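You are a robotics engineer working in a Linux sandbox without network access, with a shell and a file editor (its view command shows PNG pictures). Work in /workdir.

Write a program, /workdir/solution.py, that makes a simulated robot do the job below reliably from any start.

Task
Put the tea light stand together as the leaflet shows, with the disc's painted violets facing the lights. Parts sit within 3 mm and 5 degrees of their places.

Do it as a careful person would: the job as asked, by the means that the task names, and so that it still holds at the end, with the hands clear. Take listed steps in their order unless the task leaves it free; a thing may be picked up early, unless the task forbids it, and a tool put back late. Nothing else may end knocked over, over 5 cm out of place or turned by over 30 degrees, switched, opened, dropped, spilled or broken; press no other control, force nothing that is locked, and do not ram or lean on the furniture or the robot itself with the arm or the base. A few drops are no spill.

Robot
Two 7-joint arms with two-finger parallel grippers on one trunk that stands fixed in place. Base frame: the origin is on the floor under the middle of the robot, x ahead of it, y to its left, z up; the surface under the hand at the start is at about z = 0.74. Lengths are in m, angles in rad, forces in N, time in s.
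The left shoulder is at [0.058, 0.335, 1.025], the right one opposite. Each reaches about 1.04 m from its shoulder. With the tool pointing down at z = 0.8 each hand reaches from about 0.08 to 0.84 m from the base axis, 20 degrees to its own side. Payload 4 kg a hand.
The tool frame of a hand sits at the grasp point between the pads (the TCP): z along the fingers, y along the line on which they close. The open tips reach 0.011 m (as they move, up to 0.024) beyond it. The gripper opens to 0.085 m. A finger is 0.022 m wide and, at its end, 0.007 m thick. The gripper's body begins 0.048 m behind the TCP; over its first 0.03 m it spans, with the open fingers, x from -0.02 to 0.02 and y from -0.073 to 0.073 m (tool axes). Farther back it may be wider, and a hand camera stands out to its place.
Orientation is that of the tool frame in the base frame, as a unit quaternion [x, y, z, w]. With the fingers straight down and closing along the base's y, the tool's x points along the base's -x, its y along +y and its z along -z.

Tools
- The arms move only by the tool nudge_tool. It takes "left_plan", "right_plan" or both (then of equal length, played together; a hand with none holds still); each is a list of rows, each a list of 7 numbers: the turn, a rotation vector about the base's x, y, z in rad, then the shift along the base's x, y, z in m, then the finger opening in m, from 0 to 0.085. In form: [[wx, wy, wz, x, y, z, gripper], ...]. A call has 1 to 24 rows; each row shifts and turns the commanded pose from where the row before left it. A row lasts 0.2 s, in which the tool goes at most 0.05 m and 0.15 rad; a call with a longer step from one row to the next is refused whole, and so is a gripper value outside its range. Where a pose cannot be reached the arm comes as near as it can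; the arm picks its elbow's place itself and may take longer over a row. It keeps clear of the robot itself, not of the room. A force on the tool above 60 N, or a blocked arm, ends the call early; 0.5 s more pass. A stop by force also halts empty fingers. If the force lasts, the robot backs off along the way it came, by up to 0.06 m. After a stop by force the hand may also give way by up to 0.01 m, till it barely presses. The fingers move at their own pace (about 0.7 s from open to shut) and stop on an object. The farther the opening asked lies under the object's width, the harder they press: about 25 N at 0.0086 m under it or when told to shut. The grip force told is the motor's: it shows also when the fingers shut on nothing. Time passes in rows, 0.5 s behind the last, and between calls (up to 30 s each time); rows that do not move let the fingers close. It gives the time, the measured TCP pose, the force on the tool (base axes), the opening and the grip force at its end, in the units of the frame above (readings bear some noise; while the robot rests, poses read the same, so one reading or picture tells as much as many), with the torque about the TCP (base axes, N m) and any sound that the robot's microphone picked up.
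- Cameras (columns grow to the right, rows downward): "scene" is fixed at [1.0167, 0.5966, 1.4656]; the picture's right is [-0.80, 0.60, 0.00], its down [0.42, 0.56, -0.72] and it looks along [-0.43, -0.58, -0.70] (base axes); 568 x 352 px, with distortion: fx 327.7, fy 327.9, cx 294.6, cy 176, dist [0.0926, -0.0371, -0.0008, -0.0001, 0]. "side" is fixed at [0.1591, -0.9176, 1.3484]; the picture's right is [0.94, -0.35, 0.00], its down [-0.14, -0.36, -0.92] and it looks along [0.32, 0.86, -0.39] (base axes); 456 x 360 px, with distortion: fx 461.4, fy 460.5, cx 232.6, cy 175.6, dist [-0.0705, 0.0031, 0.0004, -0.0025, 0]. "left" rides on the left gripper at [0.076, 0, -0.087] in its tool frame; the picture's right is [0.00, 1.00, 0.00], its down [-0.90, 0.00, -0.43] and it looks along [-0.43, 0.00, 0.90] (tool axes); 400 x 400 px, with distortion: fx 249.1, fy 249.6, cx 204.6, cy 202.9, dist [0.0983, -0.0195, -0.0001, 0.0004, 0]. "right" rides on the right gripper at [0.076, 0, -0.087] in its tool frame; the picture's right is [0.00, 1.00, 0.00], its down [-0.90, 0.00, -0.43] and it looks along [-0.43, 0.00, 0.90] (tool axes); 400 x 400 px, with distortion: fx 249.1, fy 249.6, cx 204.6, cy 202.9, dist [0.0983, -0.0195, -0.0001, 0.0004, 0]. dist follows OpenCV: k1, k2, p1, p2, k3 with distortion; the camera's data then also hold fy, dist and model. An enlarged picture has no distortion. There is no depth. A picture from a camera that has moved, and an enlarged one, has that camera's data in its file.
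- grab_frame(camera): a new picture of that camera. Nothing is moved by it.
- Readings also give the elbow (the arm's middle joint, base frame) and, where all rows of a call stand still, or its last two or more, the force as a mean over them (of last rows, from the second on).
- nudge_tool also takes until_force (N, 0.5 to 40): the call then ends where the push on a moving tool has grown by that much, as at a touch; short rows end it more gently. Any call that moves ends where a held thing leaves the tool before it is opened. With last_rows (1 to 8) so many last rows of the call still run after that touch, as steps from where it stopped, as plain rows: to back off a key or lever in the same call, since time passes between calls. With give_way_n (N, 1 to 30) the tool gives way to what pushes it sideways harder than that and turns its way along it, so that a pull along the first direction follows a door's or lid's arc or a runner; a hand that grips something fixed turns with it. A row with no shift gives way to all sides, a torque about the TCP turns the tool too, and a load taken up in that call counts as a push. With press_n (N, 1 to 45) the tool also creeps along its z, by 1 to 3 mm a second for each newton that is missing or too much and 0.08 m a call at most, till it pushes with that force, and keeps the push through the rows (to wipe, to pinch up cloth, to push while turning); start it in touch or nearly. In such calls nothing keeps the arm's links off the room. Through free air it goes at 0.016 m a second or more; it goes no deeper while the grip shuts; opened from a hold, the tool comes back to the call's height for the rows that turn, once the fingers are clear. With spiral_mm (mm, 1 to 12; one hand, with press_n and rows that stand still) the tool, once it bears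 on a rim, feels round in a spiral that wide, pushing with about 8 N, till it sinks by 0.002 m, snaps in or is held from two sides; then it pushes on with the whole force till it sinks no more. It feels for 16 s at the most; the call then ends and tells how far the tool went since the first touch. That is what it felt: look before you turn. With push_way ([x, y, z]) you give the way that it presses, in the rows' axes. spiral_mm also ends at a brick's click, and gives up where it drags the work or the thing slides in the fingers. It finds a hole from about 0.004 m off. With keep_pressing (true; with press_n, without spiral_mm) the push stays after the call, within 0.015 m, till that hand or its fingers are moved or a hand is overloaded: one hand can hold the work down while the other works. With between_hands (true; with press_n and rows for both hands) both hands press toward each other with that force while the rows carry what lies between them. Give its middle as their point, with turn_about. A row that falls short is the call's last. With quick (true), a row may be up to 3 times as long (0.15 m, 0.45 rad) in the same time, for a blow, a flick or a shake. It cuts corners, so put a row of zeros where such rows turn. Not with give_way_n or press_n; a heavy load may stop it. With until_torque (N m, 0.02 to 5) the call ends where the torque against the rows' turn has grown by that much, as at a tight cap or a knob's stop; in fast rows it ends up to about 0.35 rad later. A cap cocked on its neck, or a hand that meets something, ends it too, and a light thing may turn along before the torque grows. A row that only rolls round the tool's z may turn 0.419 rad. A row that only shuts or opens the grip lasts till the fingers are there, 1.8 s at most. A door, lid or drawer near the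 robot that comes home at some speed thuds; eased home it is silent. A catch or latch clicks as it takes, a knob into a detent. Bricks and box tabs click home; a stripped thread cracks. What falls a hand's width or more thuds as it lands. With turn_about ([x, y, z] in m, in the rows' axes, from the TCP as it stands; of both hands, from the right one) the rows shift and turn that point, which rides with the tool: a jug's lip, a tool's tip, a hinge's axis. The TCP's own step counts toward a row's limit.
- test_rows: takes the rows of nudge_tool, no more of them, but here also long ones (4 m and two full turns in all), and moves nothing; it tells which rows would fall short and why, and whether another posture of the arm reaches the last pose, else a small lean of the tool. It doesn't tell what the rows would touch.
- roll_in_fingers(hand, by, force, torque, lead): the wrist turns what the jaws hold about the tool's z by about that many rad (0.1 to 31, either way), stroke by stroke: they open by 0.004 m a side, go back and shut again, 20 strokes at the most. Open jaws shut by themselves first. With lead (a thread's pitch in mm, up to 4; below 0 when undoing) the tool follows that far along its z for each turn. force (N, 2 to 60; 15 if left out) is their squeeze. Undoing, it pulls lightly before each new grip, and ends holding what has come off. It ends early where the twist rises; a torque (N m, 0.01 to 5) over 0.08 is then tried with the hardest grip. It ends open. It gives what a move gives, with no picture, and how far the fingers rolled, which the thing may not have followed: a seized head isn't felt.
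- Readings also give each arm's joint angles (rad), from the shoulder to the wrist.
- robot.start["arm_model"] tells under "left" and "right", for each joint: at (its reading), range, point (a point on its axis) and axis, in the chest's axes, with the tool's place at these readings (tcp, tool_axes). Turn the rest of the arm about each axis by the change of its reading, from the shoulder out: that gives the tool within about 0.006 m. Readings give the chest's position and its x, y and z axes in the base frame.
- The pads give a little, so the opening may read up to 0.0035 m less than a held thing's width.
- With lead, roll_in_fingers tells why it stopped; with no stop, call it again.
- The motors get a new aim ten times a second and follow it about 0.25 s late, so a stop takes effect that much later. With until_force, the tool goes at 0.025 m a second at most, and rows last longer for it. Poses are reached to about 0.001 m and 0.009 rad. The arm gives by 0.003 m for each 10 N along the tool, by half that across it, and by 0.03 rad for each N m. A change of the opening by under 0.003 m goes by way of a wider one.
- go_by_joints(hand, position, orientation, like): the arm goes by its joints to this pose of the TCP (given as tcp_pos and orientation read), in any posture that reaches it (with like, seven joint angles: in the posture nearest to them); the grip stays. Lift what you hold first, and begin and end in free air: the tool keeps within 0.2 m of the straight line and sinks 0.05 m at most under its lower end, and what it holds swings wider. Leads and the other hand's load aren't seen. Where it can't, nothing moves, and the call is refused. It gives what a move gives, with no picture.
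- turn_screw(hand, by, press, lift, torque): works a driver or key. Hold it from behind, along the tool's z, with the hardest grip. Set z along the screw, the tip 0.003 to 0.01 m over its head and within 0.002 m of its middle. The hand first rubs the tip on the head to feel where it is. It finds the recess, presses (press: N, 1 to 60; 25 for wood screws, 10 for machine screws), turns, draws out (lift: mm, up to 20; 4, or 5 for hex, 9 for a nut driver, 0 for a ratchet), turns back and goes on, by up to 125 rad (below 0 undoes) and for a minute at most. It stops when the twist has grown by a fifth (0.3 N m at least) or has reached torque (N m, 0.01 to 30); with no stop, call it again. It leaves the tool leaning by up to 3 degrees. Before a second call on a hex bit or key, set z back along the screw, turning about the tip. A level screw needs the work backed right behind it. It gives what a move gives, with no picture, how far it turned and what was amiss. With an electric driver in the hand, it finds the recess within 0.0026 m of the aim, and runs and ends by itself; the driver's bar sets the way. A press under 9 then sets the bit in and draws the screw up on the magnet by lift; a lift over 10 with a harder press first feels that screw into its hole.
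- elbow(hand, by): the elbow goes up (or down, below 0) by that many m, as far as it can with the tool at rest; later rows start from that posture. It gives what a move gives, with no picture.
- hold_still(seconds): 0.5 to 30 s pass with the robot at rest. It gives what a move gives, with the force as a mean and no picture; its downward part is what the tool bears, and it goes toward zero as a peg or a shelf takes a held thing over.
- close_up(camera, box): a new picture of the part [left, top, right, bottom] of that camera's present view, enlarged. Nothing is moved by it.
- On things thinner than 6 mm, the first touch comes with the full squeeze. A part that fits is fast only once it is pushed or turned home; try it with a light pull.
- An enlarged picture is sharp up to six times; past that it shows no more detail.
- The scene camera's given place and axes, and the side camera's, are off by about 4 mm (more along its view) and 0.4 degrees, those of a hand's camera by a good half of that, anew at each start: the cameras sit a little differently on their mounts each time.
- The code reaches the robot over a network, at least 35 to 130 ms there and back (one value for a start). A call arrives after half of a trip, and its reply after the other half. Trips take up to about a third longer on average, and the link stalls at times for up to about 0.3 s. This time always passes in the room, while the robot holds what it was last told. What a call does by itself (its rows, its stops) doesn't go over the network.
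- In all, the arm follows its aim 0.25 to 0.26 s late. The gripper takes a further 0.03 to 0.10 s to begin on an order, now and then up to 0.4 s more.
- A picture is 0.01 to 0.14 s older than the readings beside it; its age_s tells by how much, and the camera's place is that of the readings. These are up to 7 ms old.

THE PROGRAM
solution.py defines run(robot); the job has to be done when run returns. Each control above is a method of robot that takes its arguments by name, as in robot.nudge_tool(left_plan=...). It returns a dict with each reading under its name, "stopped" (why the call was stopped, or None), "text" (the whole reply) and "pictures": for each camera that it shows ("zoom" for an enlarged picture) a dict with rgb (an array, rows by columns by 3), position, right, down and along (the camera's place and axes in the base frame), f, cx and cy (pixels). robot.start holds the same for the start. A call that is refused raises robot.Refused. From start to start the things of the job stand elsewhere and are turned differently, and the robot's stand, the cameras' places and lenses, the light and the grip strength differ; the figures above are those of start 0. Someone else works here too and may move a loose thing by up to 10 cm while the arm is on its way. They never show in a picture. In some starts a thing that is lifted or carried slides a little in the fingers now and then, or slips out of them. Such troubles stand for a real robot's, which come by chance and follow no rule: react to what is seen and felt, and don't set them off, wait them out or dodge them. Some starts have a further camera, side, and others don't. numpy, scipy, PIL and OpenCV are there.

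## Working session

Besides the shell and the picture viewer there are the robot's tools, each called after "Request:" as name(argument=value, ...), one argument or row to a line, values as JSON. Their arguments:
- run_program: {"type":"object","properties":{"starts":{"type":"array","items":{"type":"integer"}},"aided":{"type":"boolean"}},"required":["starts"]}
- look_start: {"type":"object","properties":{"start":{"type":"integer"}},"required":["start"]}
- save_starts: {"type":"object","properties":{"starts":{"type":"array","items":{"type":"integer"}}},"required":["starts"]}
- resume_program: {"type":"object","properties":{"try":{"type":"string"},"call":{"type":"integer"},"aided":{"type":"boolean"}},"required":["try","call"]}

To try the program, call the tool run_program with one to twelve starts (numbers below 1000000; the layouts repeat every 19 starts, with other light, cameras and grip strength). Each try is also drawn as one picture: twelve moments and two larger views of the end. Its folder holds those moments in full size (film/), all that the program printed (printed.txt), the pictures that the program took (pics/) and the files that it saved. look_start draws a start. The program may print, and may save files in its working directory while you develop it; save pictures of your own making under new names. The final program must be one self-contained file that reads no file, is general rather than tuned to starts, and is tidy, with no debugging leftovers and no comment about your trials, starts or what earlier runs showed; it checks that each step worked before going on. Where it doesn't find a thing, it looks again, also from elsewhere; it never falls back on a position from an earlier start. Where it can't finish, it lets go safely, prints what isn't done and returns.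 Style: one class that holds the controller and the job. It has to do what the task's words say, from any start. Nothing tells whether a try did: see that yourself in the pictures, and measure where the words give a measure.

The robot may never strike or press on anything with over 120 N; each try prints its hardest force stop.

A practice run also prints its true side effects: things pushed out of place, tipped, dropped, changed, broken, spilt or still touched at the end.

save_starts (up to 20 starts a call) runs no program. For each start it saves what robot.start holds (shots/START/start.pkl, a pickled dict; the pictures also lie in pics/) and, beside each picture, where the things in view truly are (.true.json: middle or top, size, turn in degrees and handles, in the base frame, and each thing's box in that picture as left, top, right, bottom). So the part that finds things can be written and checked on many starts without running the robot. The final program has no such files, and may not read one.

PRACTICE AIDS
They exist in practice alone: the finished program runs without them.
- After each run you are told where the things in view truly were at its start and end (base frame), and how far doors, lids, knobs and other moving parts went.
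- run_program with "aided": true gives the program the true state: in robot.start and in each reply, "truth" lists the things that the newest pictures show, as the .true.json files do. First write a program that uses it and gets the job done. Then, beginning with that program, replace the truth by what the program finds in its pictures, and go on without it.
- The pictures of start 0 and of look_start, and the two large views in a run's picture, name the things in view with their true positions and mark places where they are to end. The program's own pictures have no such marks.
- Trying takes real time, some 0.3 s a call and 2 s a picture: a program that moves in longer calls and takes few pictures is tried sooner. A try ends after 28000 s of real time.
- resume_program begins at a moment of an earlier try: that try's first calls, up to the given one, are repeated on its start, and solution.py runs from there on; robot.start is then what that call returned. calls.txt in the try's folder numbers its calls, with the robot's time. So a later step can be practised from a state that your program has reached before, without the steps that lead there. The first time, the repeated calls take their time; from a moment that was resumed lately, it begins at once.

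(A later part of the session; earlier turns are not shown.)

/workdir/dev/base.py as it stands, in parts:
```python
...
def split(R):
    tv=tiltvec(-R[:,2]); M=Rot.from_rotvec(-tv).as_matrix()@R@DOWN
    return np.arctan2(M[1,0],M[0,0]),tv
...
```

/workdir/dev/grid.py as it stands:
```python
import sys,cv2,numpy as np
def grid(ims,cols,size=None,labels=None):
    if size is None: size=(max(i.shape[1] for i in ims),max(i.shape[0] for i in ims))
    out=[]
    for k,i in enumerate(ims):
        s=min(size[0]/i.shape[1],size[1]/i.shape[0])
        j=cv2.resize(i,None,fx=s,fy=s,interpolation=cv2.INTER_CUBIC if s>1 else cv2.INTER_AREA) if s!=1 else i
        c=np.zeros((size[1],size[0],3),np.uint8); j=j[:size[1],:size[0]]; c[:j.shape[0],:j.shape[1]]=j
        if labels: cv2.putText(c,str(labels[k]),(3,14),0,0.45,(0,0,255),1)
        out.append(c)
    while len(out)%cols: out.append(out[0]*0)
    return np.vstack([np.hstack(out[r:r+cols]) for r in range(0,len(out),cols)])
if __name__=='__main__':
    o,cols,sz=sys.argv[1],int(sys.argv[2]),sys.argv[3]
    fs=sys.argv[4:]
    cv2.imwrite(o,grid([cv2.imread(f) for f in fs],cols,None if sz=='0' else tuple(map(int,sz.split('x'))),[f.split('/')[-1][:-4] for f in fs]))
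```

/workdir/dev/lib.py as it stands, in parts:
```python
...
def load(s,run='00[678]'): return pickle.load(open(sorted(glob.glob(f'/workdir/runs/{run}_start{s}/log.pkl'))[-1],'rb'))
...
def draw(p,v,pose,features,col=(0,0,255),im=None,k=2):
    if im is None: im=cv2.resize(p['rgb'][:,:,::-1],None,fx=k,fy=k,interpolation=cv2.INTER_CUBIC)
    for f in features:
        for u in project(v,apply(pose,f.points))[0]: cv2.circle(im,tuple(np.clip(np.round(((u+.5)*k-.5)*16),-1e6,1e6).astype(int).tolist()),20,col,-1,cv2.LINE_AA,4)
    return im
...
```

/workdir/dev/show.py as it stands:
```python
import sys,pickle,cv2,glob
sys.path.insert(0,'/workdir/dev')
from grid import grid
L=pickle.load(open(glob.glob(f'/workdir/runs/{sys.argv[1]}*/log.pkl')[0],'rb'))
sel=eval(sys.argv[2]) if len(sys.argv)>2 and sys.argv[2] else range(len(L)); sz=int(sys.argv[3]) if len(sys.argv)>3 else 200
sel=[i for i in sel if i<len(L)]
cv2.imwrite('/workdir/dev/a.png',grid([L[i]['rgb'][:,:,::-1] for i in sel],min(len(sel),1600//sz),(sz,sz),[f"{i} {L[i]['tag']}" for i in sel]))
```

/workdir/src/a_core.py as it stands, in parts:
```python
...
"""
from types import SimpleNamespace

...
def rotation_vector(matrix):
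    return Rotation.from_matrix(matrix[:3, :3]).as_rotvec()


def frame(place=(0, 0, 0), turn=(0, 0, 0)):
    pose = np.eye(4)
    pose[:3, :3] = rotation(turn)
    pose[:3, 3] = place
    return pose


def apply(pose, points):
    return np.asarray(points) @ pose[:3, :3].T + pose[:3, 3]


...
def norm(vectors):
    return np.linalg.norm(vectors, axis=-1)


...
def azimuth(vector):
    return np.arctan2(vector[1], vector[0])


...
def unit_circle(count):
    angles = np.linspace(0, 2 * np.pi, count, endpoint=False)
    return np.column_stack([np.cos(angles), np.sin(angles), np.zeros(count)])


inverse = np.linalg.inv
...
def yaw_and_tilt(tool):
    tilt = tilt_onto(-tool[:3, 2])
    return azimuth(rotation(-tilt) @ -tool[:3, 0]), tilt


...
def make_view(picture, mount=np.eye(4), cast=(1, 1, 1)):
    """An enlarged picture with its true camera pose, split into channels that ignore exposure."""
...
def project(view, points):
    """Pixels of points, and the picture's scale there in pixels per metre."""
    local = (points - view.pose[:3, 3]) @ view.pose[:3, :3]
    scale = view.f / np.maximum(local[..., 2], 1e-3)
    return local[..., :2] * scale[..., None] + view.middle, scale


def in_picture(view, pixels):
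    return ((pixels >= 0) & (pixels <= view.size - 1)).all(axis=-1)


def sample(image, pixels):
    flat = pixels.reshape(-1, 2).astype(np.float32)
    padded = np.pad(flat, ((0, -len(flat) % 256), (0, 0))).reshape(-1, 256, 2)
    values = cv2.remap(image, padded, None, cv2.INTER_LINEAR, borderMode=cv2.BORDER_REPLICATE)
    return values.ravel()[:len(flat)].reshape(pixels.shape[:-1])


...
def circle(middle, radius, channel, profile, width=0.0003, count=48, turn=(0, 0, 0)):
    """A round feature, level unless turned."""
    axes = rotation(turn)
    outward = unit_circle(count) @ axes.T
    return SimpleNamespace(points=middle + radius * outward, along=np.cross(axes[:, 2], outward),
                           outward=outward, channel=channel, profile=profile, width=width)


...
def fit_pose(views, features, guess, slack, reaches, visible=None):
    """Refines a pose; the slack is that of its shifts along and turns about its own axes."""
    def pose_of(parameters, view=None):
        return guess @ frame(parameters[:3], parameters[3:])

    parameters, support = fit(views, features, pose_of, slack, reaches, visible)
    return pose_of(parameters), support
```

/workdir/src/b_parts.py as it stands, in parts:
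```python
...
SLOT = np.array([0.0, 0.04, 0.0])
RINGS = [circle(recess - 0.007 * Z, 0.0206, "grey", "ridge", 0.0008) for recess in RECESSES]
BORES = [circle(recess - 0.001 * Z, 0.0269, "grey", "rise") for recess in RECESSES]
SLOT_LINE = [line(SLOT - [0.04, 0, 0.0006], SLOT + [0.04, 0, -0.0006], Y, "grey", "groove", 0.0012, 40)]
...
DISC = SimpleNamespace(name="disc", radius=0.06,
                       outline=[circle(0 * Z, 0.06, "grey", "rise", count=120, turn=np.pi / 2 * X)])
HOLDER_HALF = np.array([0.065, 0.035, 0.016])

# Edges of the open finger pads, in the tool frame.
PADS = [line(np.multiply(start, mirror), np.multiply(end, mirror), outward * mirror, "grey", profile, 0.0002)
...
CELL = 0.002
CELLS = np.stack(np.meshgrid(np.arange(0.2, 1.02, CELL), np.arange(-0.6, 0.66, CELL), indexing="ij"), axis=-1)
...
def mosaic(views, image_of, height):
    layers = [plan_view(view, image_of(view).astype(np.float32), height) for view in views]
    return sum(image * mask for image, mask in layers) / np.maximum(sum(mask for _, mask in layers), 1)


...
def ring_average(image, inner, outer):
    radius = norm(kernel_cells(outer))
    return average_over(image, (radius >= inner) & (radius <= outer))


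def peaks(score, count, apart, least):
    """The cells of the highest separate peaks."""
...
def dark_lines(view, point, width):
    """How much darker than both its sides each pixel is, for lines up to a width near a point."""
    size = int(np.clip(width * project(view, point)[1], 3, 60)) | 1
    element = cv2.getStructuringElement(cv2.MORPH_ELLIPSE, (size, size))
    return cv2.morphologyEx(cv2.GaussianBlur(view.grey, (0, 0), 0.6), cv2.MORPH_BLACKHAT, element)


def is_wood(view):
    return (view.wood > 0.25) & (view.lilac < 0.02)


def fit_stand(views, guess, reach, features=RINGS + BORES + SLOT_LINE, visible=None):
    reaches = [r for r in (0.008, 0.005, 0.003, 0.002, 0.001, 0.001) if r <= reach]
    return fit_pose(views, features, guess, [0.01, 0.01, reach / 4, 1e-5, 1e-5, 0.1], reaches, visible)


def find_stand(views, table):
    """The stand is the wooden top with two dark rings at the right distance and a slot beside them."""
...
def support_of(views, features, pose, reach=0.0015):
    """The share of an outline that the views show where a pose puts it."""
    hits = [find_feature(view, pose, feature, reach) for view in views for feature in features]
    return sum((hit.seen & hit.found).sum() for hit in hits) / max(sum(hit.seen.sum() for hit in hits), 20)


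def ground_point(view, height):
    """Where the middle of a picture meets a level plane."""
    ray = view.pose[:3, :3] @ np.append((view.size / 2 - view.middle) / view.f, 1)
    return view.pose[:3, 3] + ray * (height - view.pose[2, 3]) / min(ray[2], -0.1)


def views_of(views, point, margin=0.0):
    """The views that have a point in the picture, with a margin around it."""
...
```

```bash
cd /workdir && python3 dev/show.py 013_start13 '[*range(0,6),8,9,*range(10,16),18,19,*range(22,38)]' 200
```

```text
(no output)
```

View /workdir/dev/a.png

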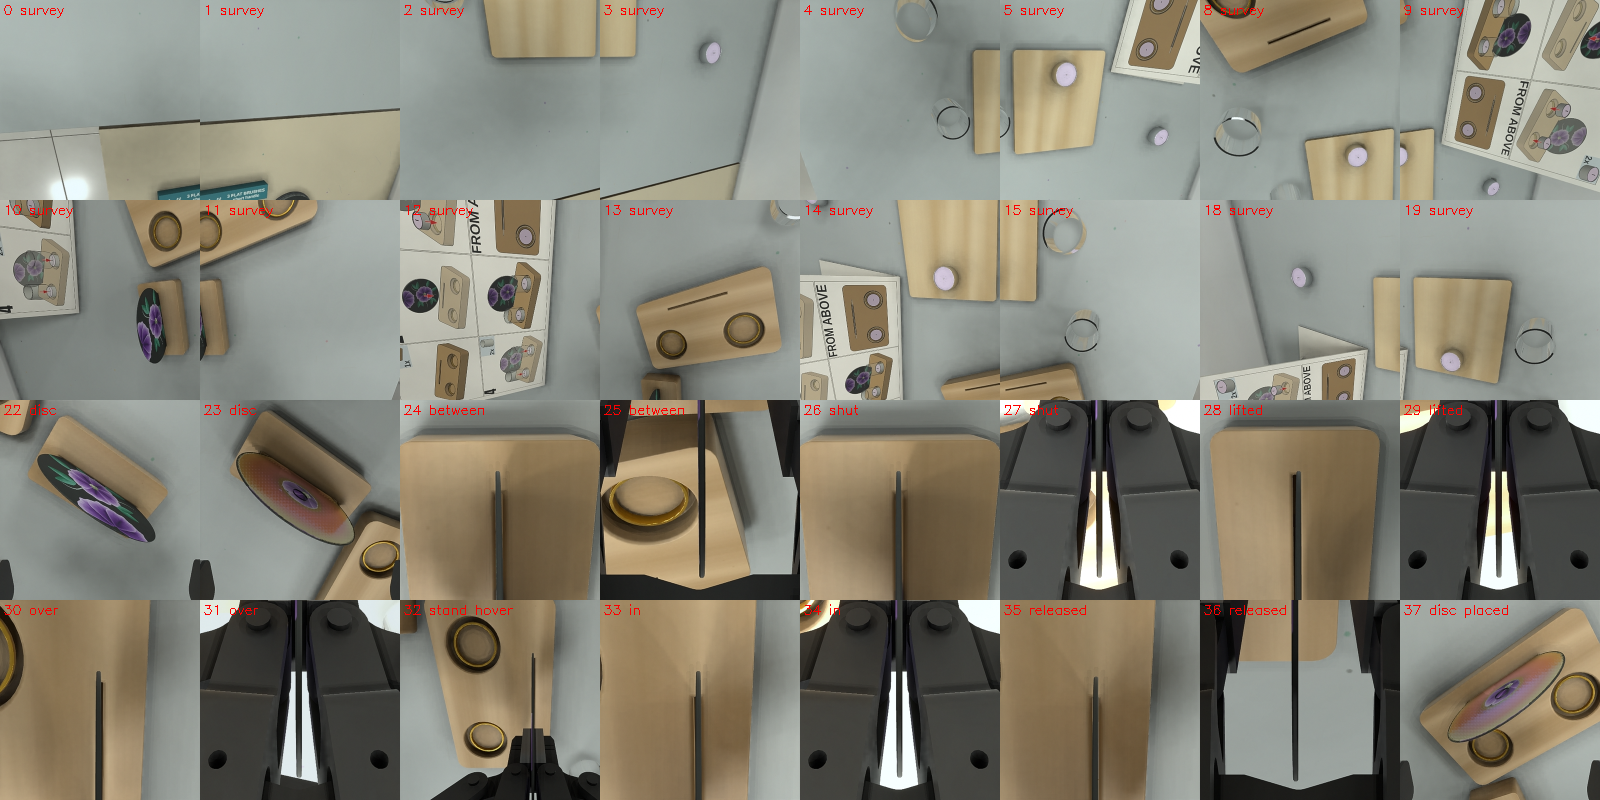

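```bash
cd /workdir && cat >> dev/lib.py <<'E'
def logs(pat):
    for f in sorted(glob.glob(f'/workdir/runs/{pat}/log.pkl')):
        L=pickle.load(open(f,'rb'))
        for p in L:
            if 'jpg' in p: p['rgb']=cv2.imdecode(p['jpg'],1)
        yield f.split('/')[-2],L
def V(p): return make_view(p,p['mount'],p['cast'])
def tr(p,name,near=None):
    ts=[t for t in p['truth'] if t['name']==name]
    if near is not None: ts.sort(key=lambda t:norm(np.subtract(t['centre'],near)))
    return ts[0] if ts else None
def disc_truth(p):
    t=tr(p,'finished violet disc'); return frame(t['centre'],np.radians(t['yaw'])*Z)@frame(turn=np.radians(t['tilt']-90)*X)
def stand_of(p):
    t=tr(p,'tea light stand'); return frame([*t['centre'][:2],.77],np.radians(t['yaw'])*Z)
def out(ims,cols,sz,labels=None): cv2.imwrite('/workdir/dev/a.png',grid(ims,cols,(sz,sz),labels))
E
cat > dev/t11.py <<'E'
exec(open('/workdir/dev/lib.py').read())
ims=[]
for n,L in logs('013*'):
    r=[]
    for i in (30,33,35,37,len(L)-2):
        p=L[i]; t=tr(p,'finished violet disc')
        r.append(f"{p['tag'][:4]} {(1e3*(apply(inverse(stand_of(p)),t['centre'])-SLOT))[:2].round(1)} {t['tilt']} {round(1e3*(t['foot_top_z'][1]-t['foot_top_z'][0]))}")
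    print(n[4:],' | '.join(r))
    if n.endswith(('t1','t4')): ims+=[L[i]['rgb'][:,:,::-1] for i in (22,23,31,36)]
out(ims,4,400)
E
python3 dev/t11.py
```

```text
start0 over [ 0.1 -0.9] 90 120 | in [0.  0.5] 90 120 | rele [ 2.2 -0.1] 90 126 | disc [ 2.2 -0.1] 90 126 | disc [ 2.2 -0.1] 90 126
start1 over [-0.3  1.2] 90 120 | in [-1.2  0.1] 90 121 | rele [-0.6  4.2] 86 122 | disc [-0.6  4.2] 86 122 | disc [-0.6  4.2] 86 122
start12 over [ 0.8 -1. ] 90 121 | in [ 0.1 -0.3] 90 120 | rele [1.9 3.4] 86 122 | disc [1.9 3.4] 86 122 | disc [1.9 3.4] 86 122
start13 over [ 0.1 -1.7] 90 121 | in [-0.2  0.5] 90 120 | rele [ 1.7 -0.2] 90 123 | disc [ 1.7 -0.2] 90 123 | disc [ 1.7 -0.2] 90 123
start18 over [ 2.2 -0. ] 90 121 | in [1.2 0.1] 90 120 | rele [0.2 0.2] 90 122 | disc [0.2 0.2] 90 122 | disc [0.2 0.2] 90 122
start4 over [-1.6  0.8] 90 120 | in [-1.8 -0.2] 90 122 | rele [-2.8 -0.1] 90 124 | disc [-2.8 -0.1] 90 124 | disc [-2.8 -0.1] 90 124
start6 over [0.6 0.5] 90 121 | in [-0.2 -0. ] 90 120 | rele [ 2.5 -0.7] 90 126 | disc [ 2.5 -0.7] 90 126 | disc [ 2.5 -0.7] 90 126
start8 over [-0.8  0.2] 90 121 | in [-1.1  1.1] 90 121 | rele [-3.   0.4] 90 124 | disc [-3.   0.4] 90 124 | disc [-3.   0.4] 90 124
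```

View /workdir/dev/a.png

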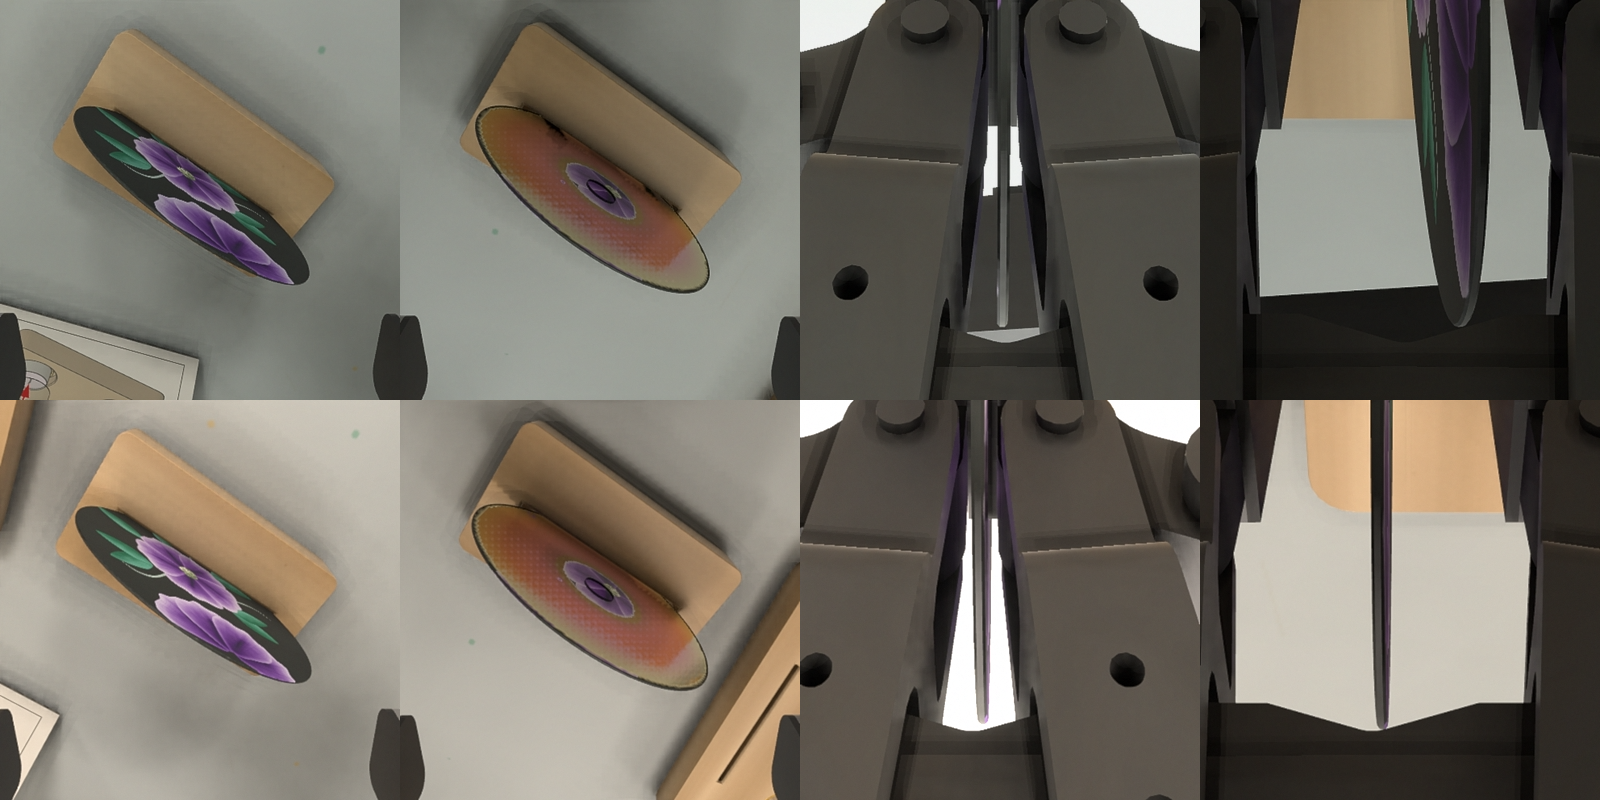

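```bash
cd /workdir
python3 - <<'E'
s=open('/workdir/src/a_core.py').read()
s=s.replace('''def in_picture(view, pixels):''','''def rays(view, pixels):
    local = np.insert((pixels - view.middle) / view.f, 2, 1, axis=-1)
    return local / norm(local)[..., None] @ view.pose[:3, :3].T


def in_picture(view, pixels):''')
open('/workdir/src/a_core.py','w').write(s)
s=open('/workdir/src/b_parts.py').read()
s=s.replace('''    ray = view.pose[:3, :3] @ np.append((view.size / 2 - view.middle) / view.f, 1)
''','''    ray = rays(view, view.size / 2)
''')
s=s.replace('''                       outline=[circle(0 * Z, 0.06, "grey", "rise", count=120, turn=np.pi / 2 * X)])''','''                       outline=[circle(face * Y, 0.06, "grey", "rise", count=90, turn=np.pi / 2 * X)
                                for face in (-0.0006, 0.0006)])''')
s+='''

def disc_silhouette(view, pose, points):
    """Which points of the disc's two edges outline it in a view, leaving out what a slot hides."""
    sight = apply(inverse(pose), view.pose[:3, 3]) - points
    rim_faces_camera = (sight * points * [1, 0, 1]).sum(axis=1) > 0
    return (rim_faces_camera == (sight[:, 1] * points[:, 1] < 0)) & (points @ pose[2, :3] > -0.025)


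def fit_disc(views, guess, reach):
    reaches = [r for r in (0.008, 0.005, 0.003, 0.002, 0.001, 0.001) if r <= reach]
    return fit_pose(views, DISC.outline, guess, [0.01, 0.01, 0.003, 0.06, 1e-5, 0.1], reaches, disc_silhouette)


def find_disc(views, table):
    """The disc is an upright circle with a dark rim, standing in a wooden block."""
    def darkness(view):
        lines = dark_lines(view, ground_point(view, table), 0.01)
        return cv2.dilate(np.clip(np.maximum(lines, np.median(view.grey) - view.grey - 0.3), 0, 0.3), np.ones((5, 5)))

    middle = table + 0.07
    rim = [(0.057 * np.cos(angle), mosaic(views, darkness, middle + 0.057 * np.sin(angle)))
           for angle in (-0.1, 0.35, 0.7, 1.05, 1.4)]
    wood = ring_average(mosaic(views, is_wood, table + 2 * HOLDER_HALF[2]), 0, 0.05)
    yaws = np.arange(0, np.pi, 0.07)

    def along(image, yaw, by):
        return np.roll(image, np.round(by / CELL * np.array([np.cos(yaw), np.sin(yaw)])).astype(int), (0, 1))

    scores = np.array([sum(along(image, yaw, side * reach) - along(image, yaw, side * (0.05 + reach / 3))
                           for reach, image in rim for side in (-1, 1)) for yaw in yaws])
    best, best_support = None, 0.5
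    for cell in peaks(scores.max(axis=0) * (wood > 0.1), 4, 0.04, 0.5):
        guess = frame(np.append(CELLS[cell], middle), yaws[scores[:, cell[0], cell[1]].argmax()] * Z)
        near = views_of(views, guess[:3, 3], -0.02)
        if near:
            pose, _ = fit_disc(near, guess, 0.008)
            support = support_of(near, DISC.outline[:1], pose)
            if support > best_support:
                best, best_support = pose, support
    return best


def orient_disc(views, pose):
    """Turns a fitted disc's frame so that -y is on the violets' side and z points at the half flower."""
    ways = unit_circle(120)[:, [1, 2, 0]]
    spots = np.array([radius * ways for radius in np.arange(0.024, 0.0561, 0.002)])
    greenness = [np.mean(sample(view.leaf, project(view, apply(pose, spots))[0]) > 0.08) for view in views]
    front = views[int(np.argmax(greenness))]
    if max(greenness) < 0.015:
        return None
    if apply(inverse(pose), front.pose[:3, 3])[1] > 0:
        pose = pose @ frame(turn=np.pi * Z)
    petals = (sample(front.lilac, project(front, apply(pose, spots[-4:-1]))[0]) > 0.08).mean(axis=0)
    way = petals * (ways @ pose[2, :3] > -0.6) @ ways
    return pose @ frame(turn=np.arctan2(way[0], way[2]) * Y)


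def printed_points(views):
    """Places of the marks that two views share."""
    sift, matcher, marks, points = cv2.SIFT_create(500), cv2.BFMatcher(), [], [np.zeros((0, 3))]
    for view in views:
        keys, codes = sift.detectAndCompute(np.uint8(np.clip(np.exp(view.grey) / 3 - 30, 0, 255)), None)
        if len(keys) > 30:
            marks.append((view.pose[:3, 3], rays(view, np.array([key.pt for key in keys])), codes))
    for (first, first_rays, first_codes), (second, second_rays, second_codes) in combinations(marks, 2):
        pairs = np.array([(best.queryIdx, best.trainIdx) for best, runner_up
                          in matcher.knnMatch(first_codes, second_codes, 2) if best.distance < 0.75 * runner_up.distance])
        if len(pairs) and norm(second - first) > 0.05:
            one, other = first_rays[pairs[:, 0]], second_rays[pairs[:, 1]]
            across = np.cross(one, other)
            depth = (np.cross(second - first, other) * across).sum(axis=1) / (norm(across) ** 2 + 1e-12)
            meet = (np.abs(across @ (second - first)) < 0.003 * norm(across)) & (depth > 0.15) & (depth < 0.9)
            points.append(first + one[meet] * depth[meet, None])
    return np.vstack(points)


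def find_leaflet(views, table):
    """The leaflet is the steep printed plane. Its frame lies on its foot, x pointing behind it."""
    points = printed_points(views)
    points = points[points[:, 2] > table + 0.01]
    if len(points) < 20:
        return None
    feet = []
    for yaw in np.arange(-1.2, 1.2, 0.01):
        local = apply(frame(turn=-yaw * Z), points)
        depth = local[:, 0] - (local[:, 2] - table) / LEAFLET.slope
        ordered = np.sort(depth)
        foot = ordered[(np.searchsorted(ordered, ordered + 0.008) - np.arange(len(depth))).argmax()] + 0.004
        feet.append((yaw, foot, np.sort(local[np.abs(depth - foot) < 0.004, 1])))
    yaw, foot, along = max(feet, key=lambda entry: len(entry[2]))
    along = along[np.abs(along - np.median(along)) < 0.75 * LEAFLET.width]
    if len(along) < 20:
        return None
    seen = along[-2] - along[1]
    return SimpleNamespace(pose=frame(turn=yaw * Z) @ frame([foot, along[1] + seen / 2, table]),
                           half_width=max(LEAFLET.width - seen / 2, seen / 2))
'''
s=s.replace('''HOLDER_HALF = np.array([0.065, 0.035, 0.016])
''','''HOLDER_HALF = np.array([0.065, 0.035, 0.016])
LEAFLET = SimpleNamespace(width=0.42, height=0.265, slope=1.96)
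''')
open('/workdir/src/b_parts.py','w').write(s)
s=open('/workdir/src/a_core.py').read()
s=s.replace('from types import','from itertools import combinations\nfrom types import')
open('/workdir/src/a_core.py','w').write(s)
E
cat > dev/t12.py <<'E'
exec(open('/workdir/dev/lib.py').read())
import time
def rel(A,B):
    if A is None or B is None: return None
    M=inverse(A)@B; return f"{(1e3*M[:3,3]).round(1)} {np.degrees(rotation_vector(M)).round(1)}"
for n,L in logs('013*'):
    S=[V(p) for p in L if p['tag']=='survey']; t=time.time()
    st=find_stand(S,.74); t1=time.time(); D=find_disc(S,.74); t2=time.time(); lf=find_leaflet(S,.74); t3=time.time()
    T=disc_truth(L[22]); lt=[tr(p,'tea light leaflet') for p in L if tr(p,'tea light leaflet')][0]
    print(n,'stand',rel(stand_of(L[20]),st),'disc',rel(T,D),D is not None and round(support_of(views_of(S,D[:3,3],-.02),DISC.outline[:1],D),2),np.diff([t,t1,t2,t3]))
    P=printed_points(S); Q=apply(inverse(lf.pose),P); Q=Q[(abs(Q[:,0]-Q[:,2]/1.96)<.015)&(Q[:,2]>.01)]
    print('   leaflet',lf.pose[:3,3],round(np.degrees(azimuth(lf.pose[:3,0]))),round(lf.half_width,3),len(Q),1/np.polyfit(Q[:,2],Q[:,0],1)[0],lt['centre'],lt['size'],lt['yaw'])
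    C=[V(L[22]),V(L[23])]; D,sup=fit_disc(C,D if D is not None else T,.005); D=orient_disc(C,D)
    print('   close',rel(T,D),sup)
    C=[V(p) for p in L if p['tag']=='disc placed']; st,ss=fit_stand([V(p) for p in L if p['tag']=='stand after'],st,.003,RINGS+BORES); G=st@frame(SLOT+.041*Z)
    for sel in ([0,2],[1,-1],range(len(C))):
        c=[C[i] for i in sel]; D,sup=fit_disc(c,G,.008); D=orient_disc(c,D); print('   placed',rel(G,D),sup)
E
python3 dev/t12.py
```

```text
013_start0 stand [-0.5 -0.7  0.6] [-0.  -0.   0.5] disc [-1.1  1.1 -0.4] [ -0.1   0.7 179.3] 0.74 [0.92 1.75 0.29]
   leaflet [0.85 0.17 0.74] -1 0.245 163 1.8148925893024057 [0.95, 0.193, 0.873] [0.42, 0.193, 0.265] -92.0
   close [-0.   0.9  0.2] [ -0.6 -14.5  -0.3] [0.84 0.88]
   placed [ 2.3 -0.  -0.5] [  0.2 -10.5   0.3] [0.83 0.9 ]
   placed [ 2.4 -0.6 -0.6] [ -0.4 -11.5  -0.2] [0.86 0.76]
   placed [ 2.2 -0.7 -0.5] [ -0.5 -11.5   0. ] [0.88 0.9  0.66]
013_start1 stand [0.6 0.5 0.1] [-0.   0.  -0.5] disc [-0.1 -0.  -0.6] [ -0.    0.7 179.5] 0.86 [0.69 1.72 0.28]
   leaflet [0.73 0.13 0.74] -3 0.221 382 1.7501186084246174 [0.82, 0.126, 0.873] [0.42, 0.193, 0.265] -93.0
   close [0.4 0.2 0.3] [ -0.3 -13.5  -0.5] [0.98 0.83]
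   placed [-0.7  3.5 -0.8] [ -3.9 -12.    0.6] [0.86 0.93]
   placed [-0.9  3.4 -0.4] [ -4.  -12.5   0.1] [0.88 0.9 ]
   placed [-0.8  3.2 -0.6] [ -4.3 -12.    0.3] [0.95 0.98 0.76 0.74]
013_start12 stand [-0.   0.6 -0.4] [-0.  -0.   0.3] disc [ 0.8  0.3 -0.1] [  0.    0.4 179.4] 0.79 [0.72 1.63 0.29]
   leaflet [0.75 0.19 0.74] -2 0.222 256 1.8001231928526475 [0.842, 0.194, 0.873] [0.42, 0.193, 0.265] -93.0
   close [ 0.2  0.8 -1. ] [ -0.4 -14.   -0.1] [0.98 1.  ]
   placed [2.  3.9 0.3] [ -4.  -12.    0.4] [1. 1.]
   placed [2.1 4.  0.1] [ -4.  -12.    0.4] [1. 1.]
   placed [2.1 3.9 0.2] [ -4.  -12.    0.4] [1. 1. 1.]
013_start13 stand [ 0.1 -0.5  0.8] [ 0.  -0.   0.6] disc [-1.1  0.2 -1.3] [  0.1   0.6 179.8] 0.69 [0.74 1.91 0.28]
   leaflet [0.74 0.19 0.74] -8 0.238 204 1.7468979935036837 [0.843, 0.198, 0.873] [0.42, 0.193, 0.265] -98.0
   close [0.2 0.1 0.5] [ -0.5 -14.4  -0.3] [0.83 0.83]
   placed [ 1.8  0.1 -0.9] [ -0.4 -12.    0.2] [0.98 0.69]
   placed [ 2.1  0.3 -0.8] [ -0.1 -12.   -0.1] [0.88 0.76]
   placed [ 2.   0.1 -0.8] [ -0.3 -12.    0.1] [0.98 0.97 0.69]
013_start18 stand [ 0.9 -0.2 -0.2] [ 0.  -0.  -0.2] disc [0.8 0.1 0.3] [  0.1  -0.1 179.8] 0.72 [0.72 1.84 0.29]
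   leaflet [0.7  0.16 0.74] -2 0.221 451 1.7737986652648734 [0.796, 0.154, 0.873] [0.42, 0.193, 0.265] -91.0
   close [ 1.2  0.6 -0.4] [ -0.4 -15.4   0.2] [0.74 0.98]
   placed [ 0.1 -0.2 -0.1] [  0.3 -15.   -0.2] [0.88 0.86]
   placed None [0.98 0.98]
   placed [ 0.2 -0.6 -0.2] [ -0.1 -15.    0.1] [0.69 1.   0.98]
013_start4 stand [-0.3  1.2  0. ] [0.  0.  0.1] disc [-0.6 -0.  -1.3] [  0.1   0.8 179.4] 0.81 [0.74 1.95 0.31]
   leaflet [0.75 0.11 0.74] -2 0.237 354 1.8037591986512465 [0.851, 0.128, 0.873] [0.42, 0.193, 0.265] -92.0
   close [-0.2 -0.   0.2] [ -0.4 -13.9  -0.4] [0.9  0.86]
   placed [-2.2 -0.6 -0.5] [  0.1 -14.5   0.4] [0.83 0.86]
   placed [-2.2 -0.4 -0.6] [  0.2 -16.5  -0.2] [0.9  0.86]
   placed [-2.2 -0.6 -0.6] [ -0.  -14.5   0.1] [0.71 0.84 0.97 0.86]
013_start6 stand [ 2.1 -0.3  0.3] [-0.  -0.   0.4] disc [-1.8 -0.1 -0.3] [ -0.    0.  179.5] 0.76 [0.83 2.02 0.29]
   leaflet [0.8  0.05 0.74] -5 0.224 224 1.739888334048117 [0.901, 0.04, 0.873] [0.42, 0.193, 0.265] -95.0
   close [-0.6 -1.   0.7] [ -0.6 -14.5  -0.9] [0.84 0.86]
   placed [ 2.3 -1.2 -1.2] [  0.1 -10.    0.5] [0.84 0.88]
   placed [ 2.3 -0.8 -0.9] [  0.2 -11.5  -0.3] [0.86 0.86]
   placed [ 2.3 -1.4 -1.2] [ -0.4 -10.5   0.2] [0.93 0.98 0.69 0.66]
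013_start8 stand None disc None False [0.72 1.86 0.31]
   leaflet [0.71 0.04 0.74] -2 0.234 342 1.78874859738752 [0.805, 0.052, 0.873] [0.42, 0.193, 0.265] -92.0
   close [-1.2  1.2  0.6] [ -0.4 -14.   -0.1] [0.86 0.86]Traceback (most recent call last):
  File "/workdir/dev/t12.py", line 15, in <module>
    C=[V(p) for p in L if p['tag']=='disc placed']; st,ss=fit_stand([V(p) for p in L if p['tag']=='stand after'],st,.003,RINGS+BORES); G=st@frame(SLOT+.041*Z)
                                                          ~~~~~~~~~^^^^^^^^^^^^^^^^^^^^^^^^^^^^^^^^^^^^^^^^^^^^^^^^^^^^^^^^^^^^^^^^^^
  File "/workdir/src/b_parts.py", line 117, in fit_stand
    return fit_pose(views, features, guess, [0.01, 0.01, reach / 4, 1e-5, 1e-5, 0.1], reaches, visible)
  File "/workdir/src/a_core.py", line 221, in fit_pose
    parameters, support = fit(views, features, pose_of, slack, reaches, visible)
                          ~~~^^^^^^^^^^^^^^^^^^^^^^^^^^^^^^^^^^^^^^^^^^^^^^^^^^^
  File "/workdir/src/a_core.py", line 189, in fit
    pose = pose_of(parameters, view)
  File "/workdir/src/a_core.py", line 219, in pose_of
    return guess @ frame(parameters[:3], parameters[3:])
           ~~~~~~^~~~~~~~~~~~~~~~~~~~~~~~~~~~~~~~~~~~~~~
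ValueError: matmul: Input operand 0 does not have enough dimensions (has 0, gufunc core with signature (n?,k),(k,m?)->(n?,m?) requires 1)
```

```bash
cd /workdir && cat > dev/t13.py <<'E'
exec(open('/workdir/dev/lib.py').read())
for n,L in logs('013_start8'):
    P=[p for p in L if p['tag']=='survey']; print(P[0]['cast'],P[-1]['cast'])
    for p in P[::2]: print(p['tools'][p['cam']][:3,3],yaw_and_tilt(p['tools'][p['cam']]))
    out([p['rgb'][:,:,::-1] for p in P]+[np.dstack([np.uint8(is_wood(V(p))*255)]*3) for p in P[8:]],8,180)
E
python3 dev/t13.py
```

```text
[1.04 1.01 0.95] [1.   1.03 0.96]
[ 0.45 -0.38  1.07] (np.float64(-1.573169271907721), array([-0. , -0.3,  0. ]))
[ 0.52 -0.21  1.07] (np.float64(-1.5643243921557863), array([ 0.  , -0.45,  0.  ]))
[ 0.45 -0.04  1.07] (np.float64(-1.5738339028373034), array([-0. , -0.3,  0. ]))
[0.52 0.1  1.07] (np.float64(-1.5697930214273028), array([-0.  , -0.45,  0.  ]))
[0.45 0.38 1.07] (np.float64(1.5704701584086556), array([ 0. , -0.3,  0. ]))
[0.52 0.21 1.07] (np.float64(1.5681279746107126), array([ 0.  , -0.45,  0.  ]))
[0.45 0.04 1.07] (np.float64(1.5734602748178708), array([ 0. , -0.3,  0. ]))
[ 0.52 -0.1   1.07] (np.float64(1.5699976947578387), array([ 0.  , -0.45,  0.  ]))
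```

View /workdir/dev/a.png

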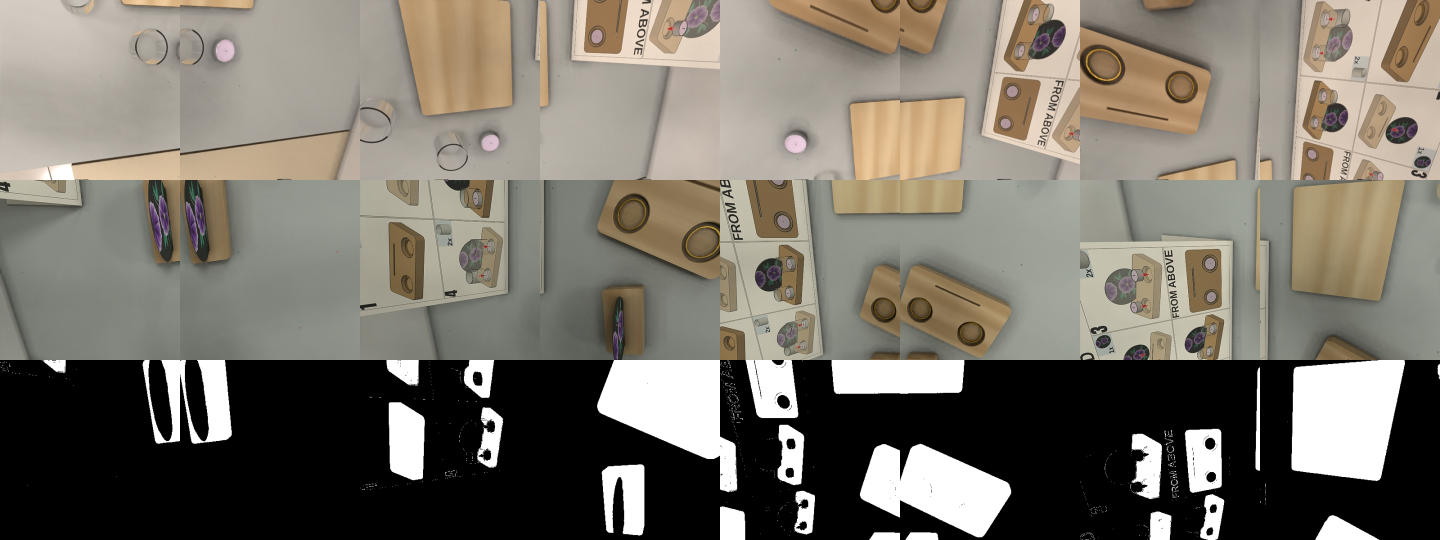

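```bash
cd /workdir && cat > dev/t13.py <<'E'
exec(open('/workdir/dev/lib.py').read())
_p=peaks
def peaks(score,*a):
    r=_p(score,*a); print('peaks',[(CELLS[c].round(3).tolist(),round(float(score[c]),2)) for c in r]); return r
_s=support_of
def support_of(v,f,pose,**k):
    r=_s(v,f,pose,**k); print('  sup',len(v),pose[:3,3].round(3).tolist(),round(np.degrees(azimuth(pose[:3,0]))),round(r,2)); return r
for n,L in logs('013_start[81]'):
    S=[V(p) for p in L if p['tag']=='survey']; print(n)
    find_stand(S,.74); find_disc(S,.74)
E
python3 dev/t13.py | cut -c1-260
```

```text
013_start1
peaks [([0.412, 0.094], 0.38), ([0.522, 0.082], 0.37), ([0.572, -0.198], 0.09), ([0.494, 0.046], 0.06), ([0.43, 0.054], 0.06)]
  sup 4 [0.469, 0.108, 0.77] -6 0.99
  sup 4 [0.469, 0.108, 0.77] -6 1.0
  sup 4 [0.469, 0.108, 0.77] -6 0.0
  sup 5 [0.464, 0.069, 0.77] 174 1.0
  sup 5 [0.464, 0.069, 0.77] 174 0.99
  sup 5 [0.464, 0.069, 0.77] 174 1.0
peaks [([0.596, 0.3], 2.0), ([0.738, 0.124], 1.87), ([0.922, 0.268], 1.69), ([0.562, 0.34], 1.65)]
  sup 3 [0.596, 0.298, 0.809] 71 0.86
  sup 4 [0.735, 0.125, 0.809] 22 0.19
  sup 3 [0.918, 0.267, 0.81] 19 0.09
  sup 3 [0.56, 0.339, 0.81] 5 0.13
013_start8
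peaks [([0.44, 0.154], 0.37), ([0.546, 0.116], 0.34), ([0.448, 0.11], 0.05), ([0.512, 0.086], 0.05)]
  sup 4 [0.5, 0.154, 0.771] -20 0.78
  sup 4 [0.5, 0.154, 0.771] -20 0.83
  sup 4 [0.5, 0.154, 0.771] -20 0.0
  sup 6 [0.487, 0.117, 0.771] 160 0.73
  sup 6 [0.487, 0.117, 0.771] 160 0.78
  sup 6 [0.487, 0.117, 0.771] 160 0.42
peaks [([0.526, 0.304], 2.45), ([0.952, -0.024], 2.0), ([0.71, 0.05], 1.93), ([0.928, 0.26], 1.83)]
  sup 3 [0.523, 0.303, 0.814] 109 0.39
  sup 2 [0.947, -0.026, 0.806] 177 0.27
  sup 5 [0.71, 0.049, 0.811] 148 0.17
  sup 3 [0.927, 0.261, 0.808] 155 0.23
```

```bash
cd /workdir && cat > dev/t13.py <<'E'
exec(open('/workdir/dev/lib.py').read())
for n,L in logs('013_start8'):
    T=stand_of(L[20]); ims=[]
    for i,p in enumerate(L):
        if p['tag'] in('survey','stand') and views_of([V(p)],T[:3,3],-.03):
            P,s=fit_stand([V(p)],T,.008); print(i,p['cam'],p['age_s'],1e3*(P[:3,3]-T[:3,3]),s,1e3*p['mount'][:3,3],1e3*rotation_vector(p['mount']))
            ims.append(draw(p,V(p),T,BORES+SLOT_LINE))
    for i in (10,11,13): ims.append(draw(L[i],V(L[i]),disc_truth(L[22]),DISC.outline))
    out(ims,6,260)
E
python3 dev/t13.py | cut -c1-260; sed -n 1,36p runs/013_start8/calls.txt | tr '\n' ';'
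```

```text
4 right 0.041 [ 1.2  -1.57 -0.61] [0.89] [ 0.14  1.04 -2.47] [-1.04  0.87  2.96]
5 right 0.051 [ 1.32 -0.31 -0.37] [0.76] [ 0.14  1.04 -2.47] [-1.04  0.87  2.96]
8 right 0.035 [ 0.84 -1.41  0.53] [0.97] [ 0.14  1.04 -2.47] [-1.04  0.87  2.96]
13 left 0.023 [ 1.61  1.54 -0.11] [0.91] [0.67 0.47 0.07] [-0.04  0.93 -1.38]
14 left 0.027 [1.5  1.44 0.59] [0.78] [0.67 0.47 0.07] [-0.04  0.93 -1.38]
15 left 0.047 [1.51 1.59 0.88] [0.86] [0.67 0.47 0.07] [-0.04  0.93 -1.38]
20 left 0.048 [1.64 1.09 0.16] [0.91] [0.67 0.47 0.07] [-0.04  0.93 -1.38]
21 left 0.028 [0.47 0.65 0.14] [0.98] [0.67 0.47 0.07] [-0.04  0.93 -1.38]
1 2.9 s go_by_joints;2 16.4 s go_by_joints;3 17.4 s nudge_tool;4 17.5 s close_up;5 17.6 s close_up;6 19.6 s nudge_tool;7 19.7 s close_up;8 19.8 s close_up;9 21.6 s nudge_tool;10 21.7 s close_up;11 21.8 s close_up;12 21.9 s close_up;13 22.1 s close_up;14 23.7 s nudge_tool;15 23.8 s close_up;16 23.9 s close_up;17 27.4 s nudge_tool;18 28.4 s nudge_tool;19 28.5 s close_up;20 28.6 s close_up;21 30.6 s nudge_tool;22 30.7 s close_up;23 30.8 s close_up;24 32.7 s nudge_tool;25 32.8 s close_up;26 32.9 s close_up;27 33.0 s close_up;28 33.1 s close_up;29 34.8 s nudge_tool;30 34.9 s close_up;31 35.0 s close_up;32 37.4 s nudge_tool;33 37.5 s close_up;34 42.0 s nudge_tool;35 42.1 s close_up;36 46.9 s nudge_tool;
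```

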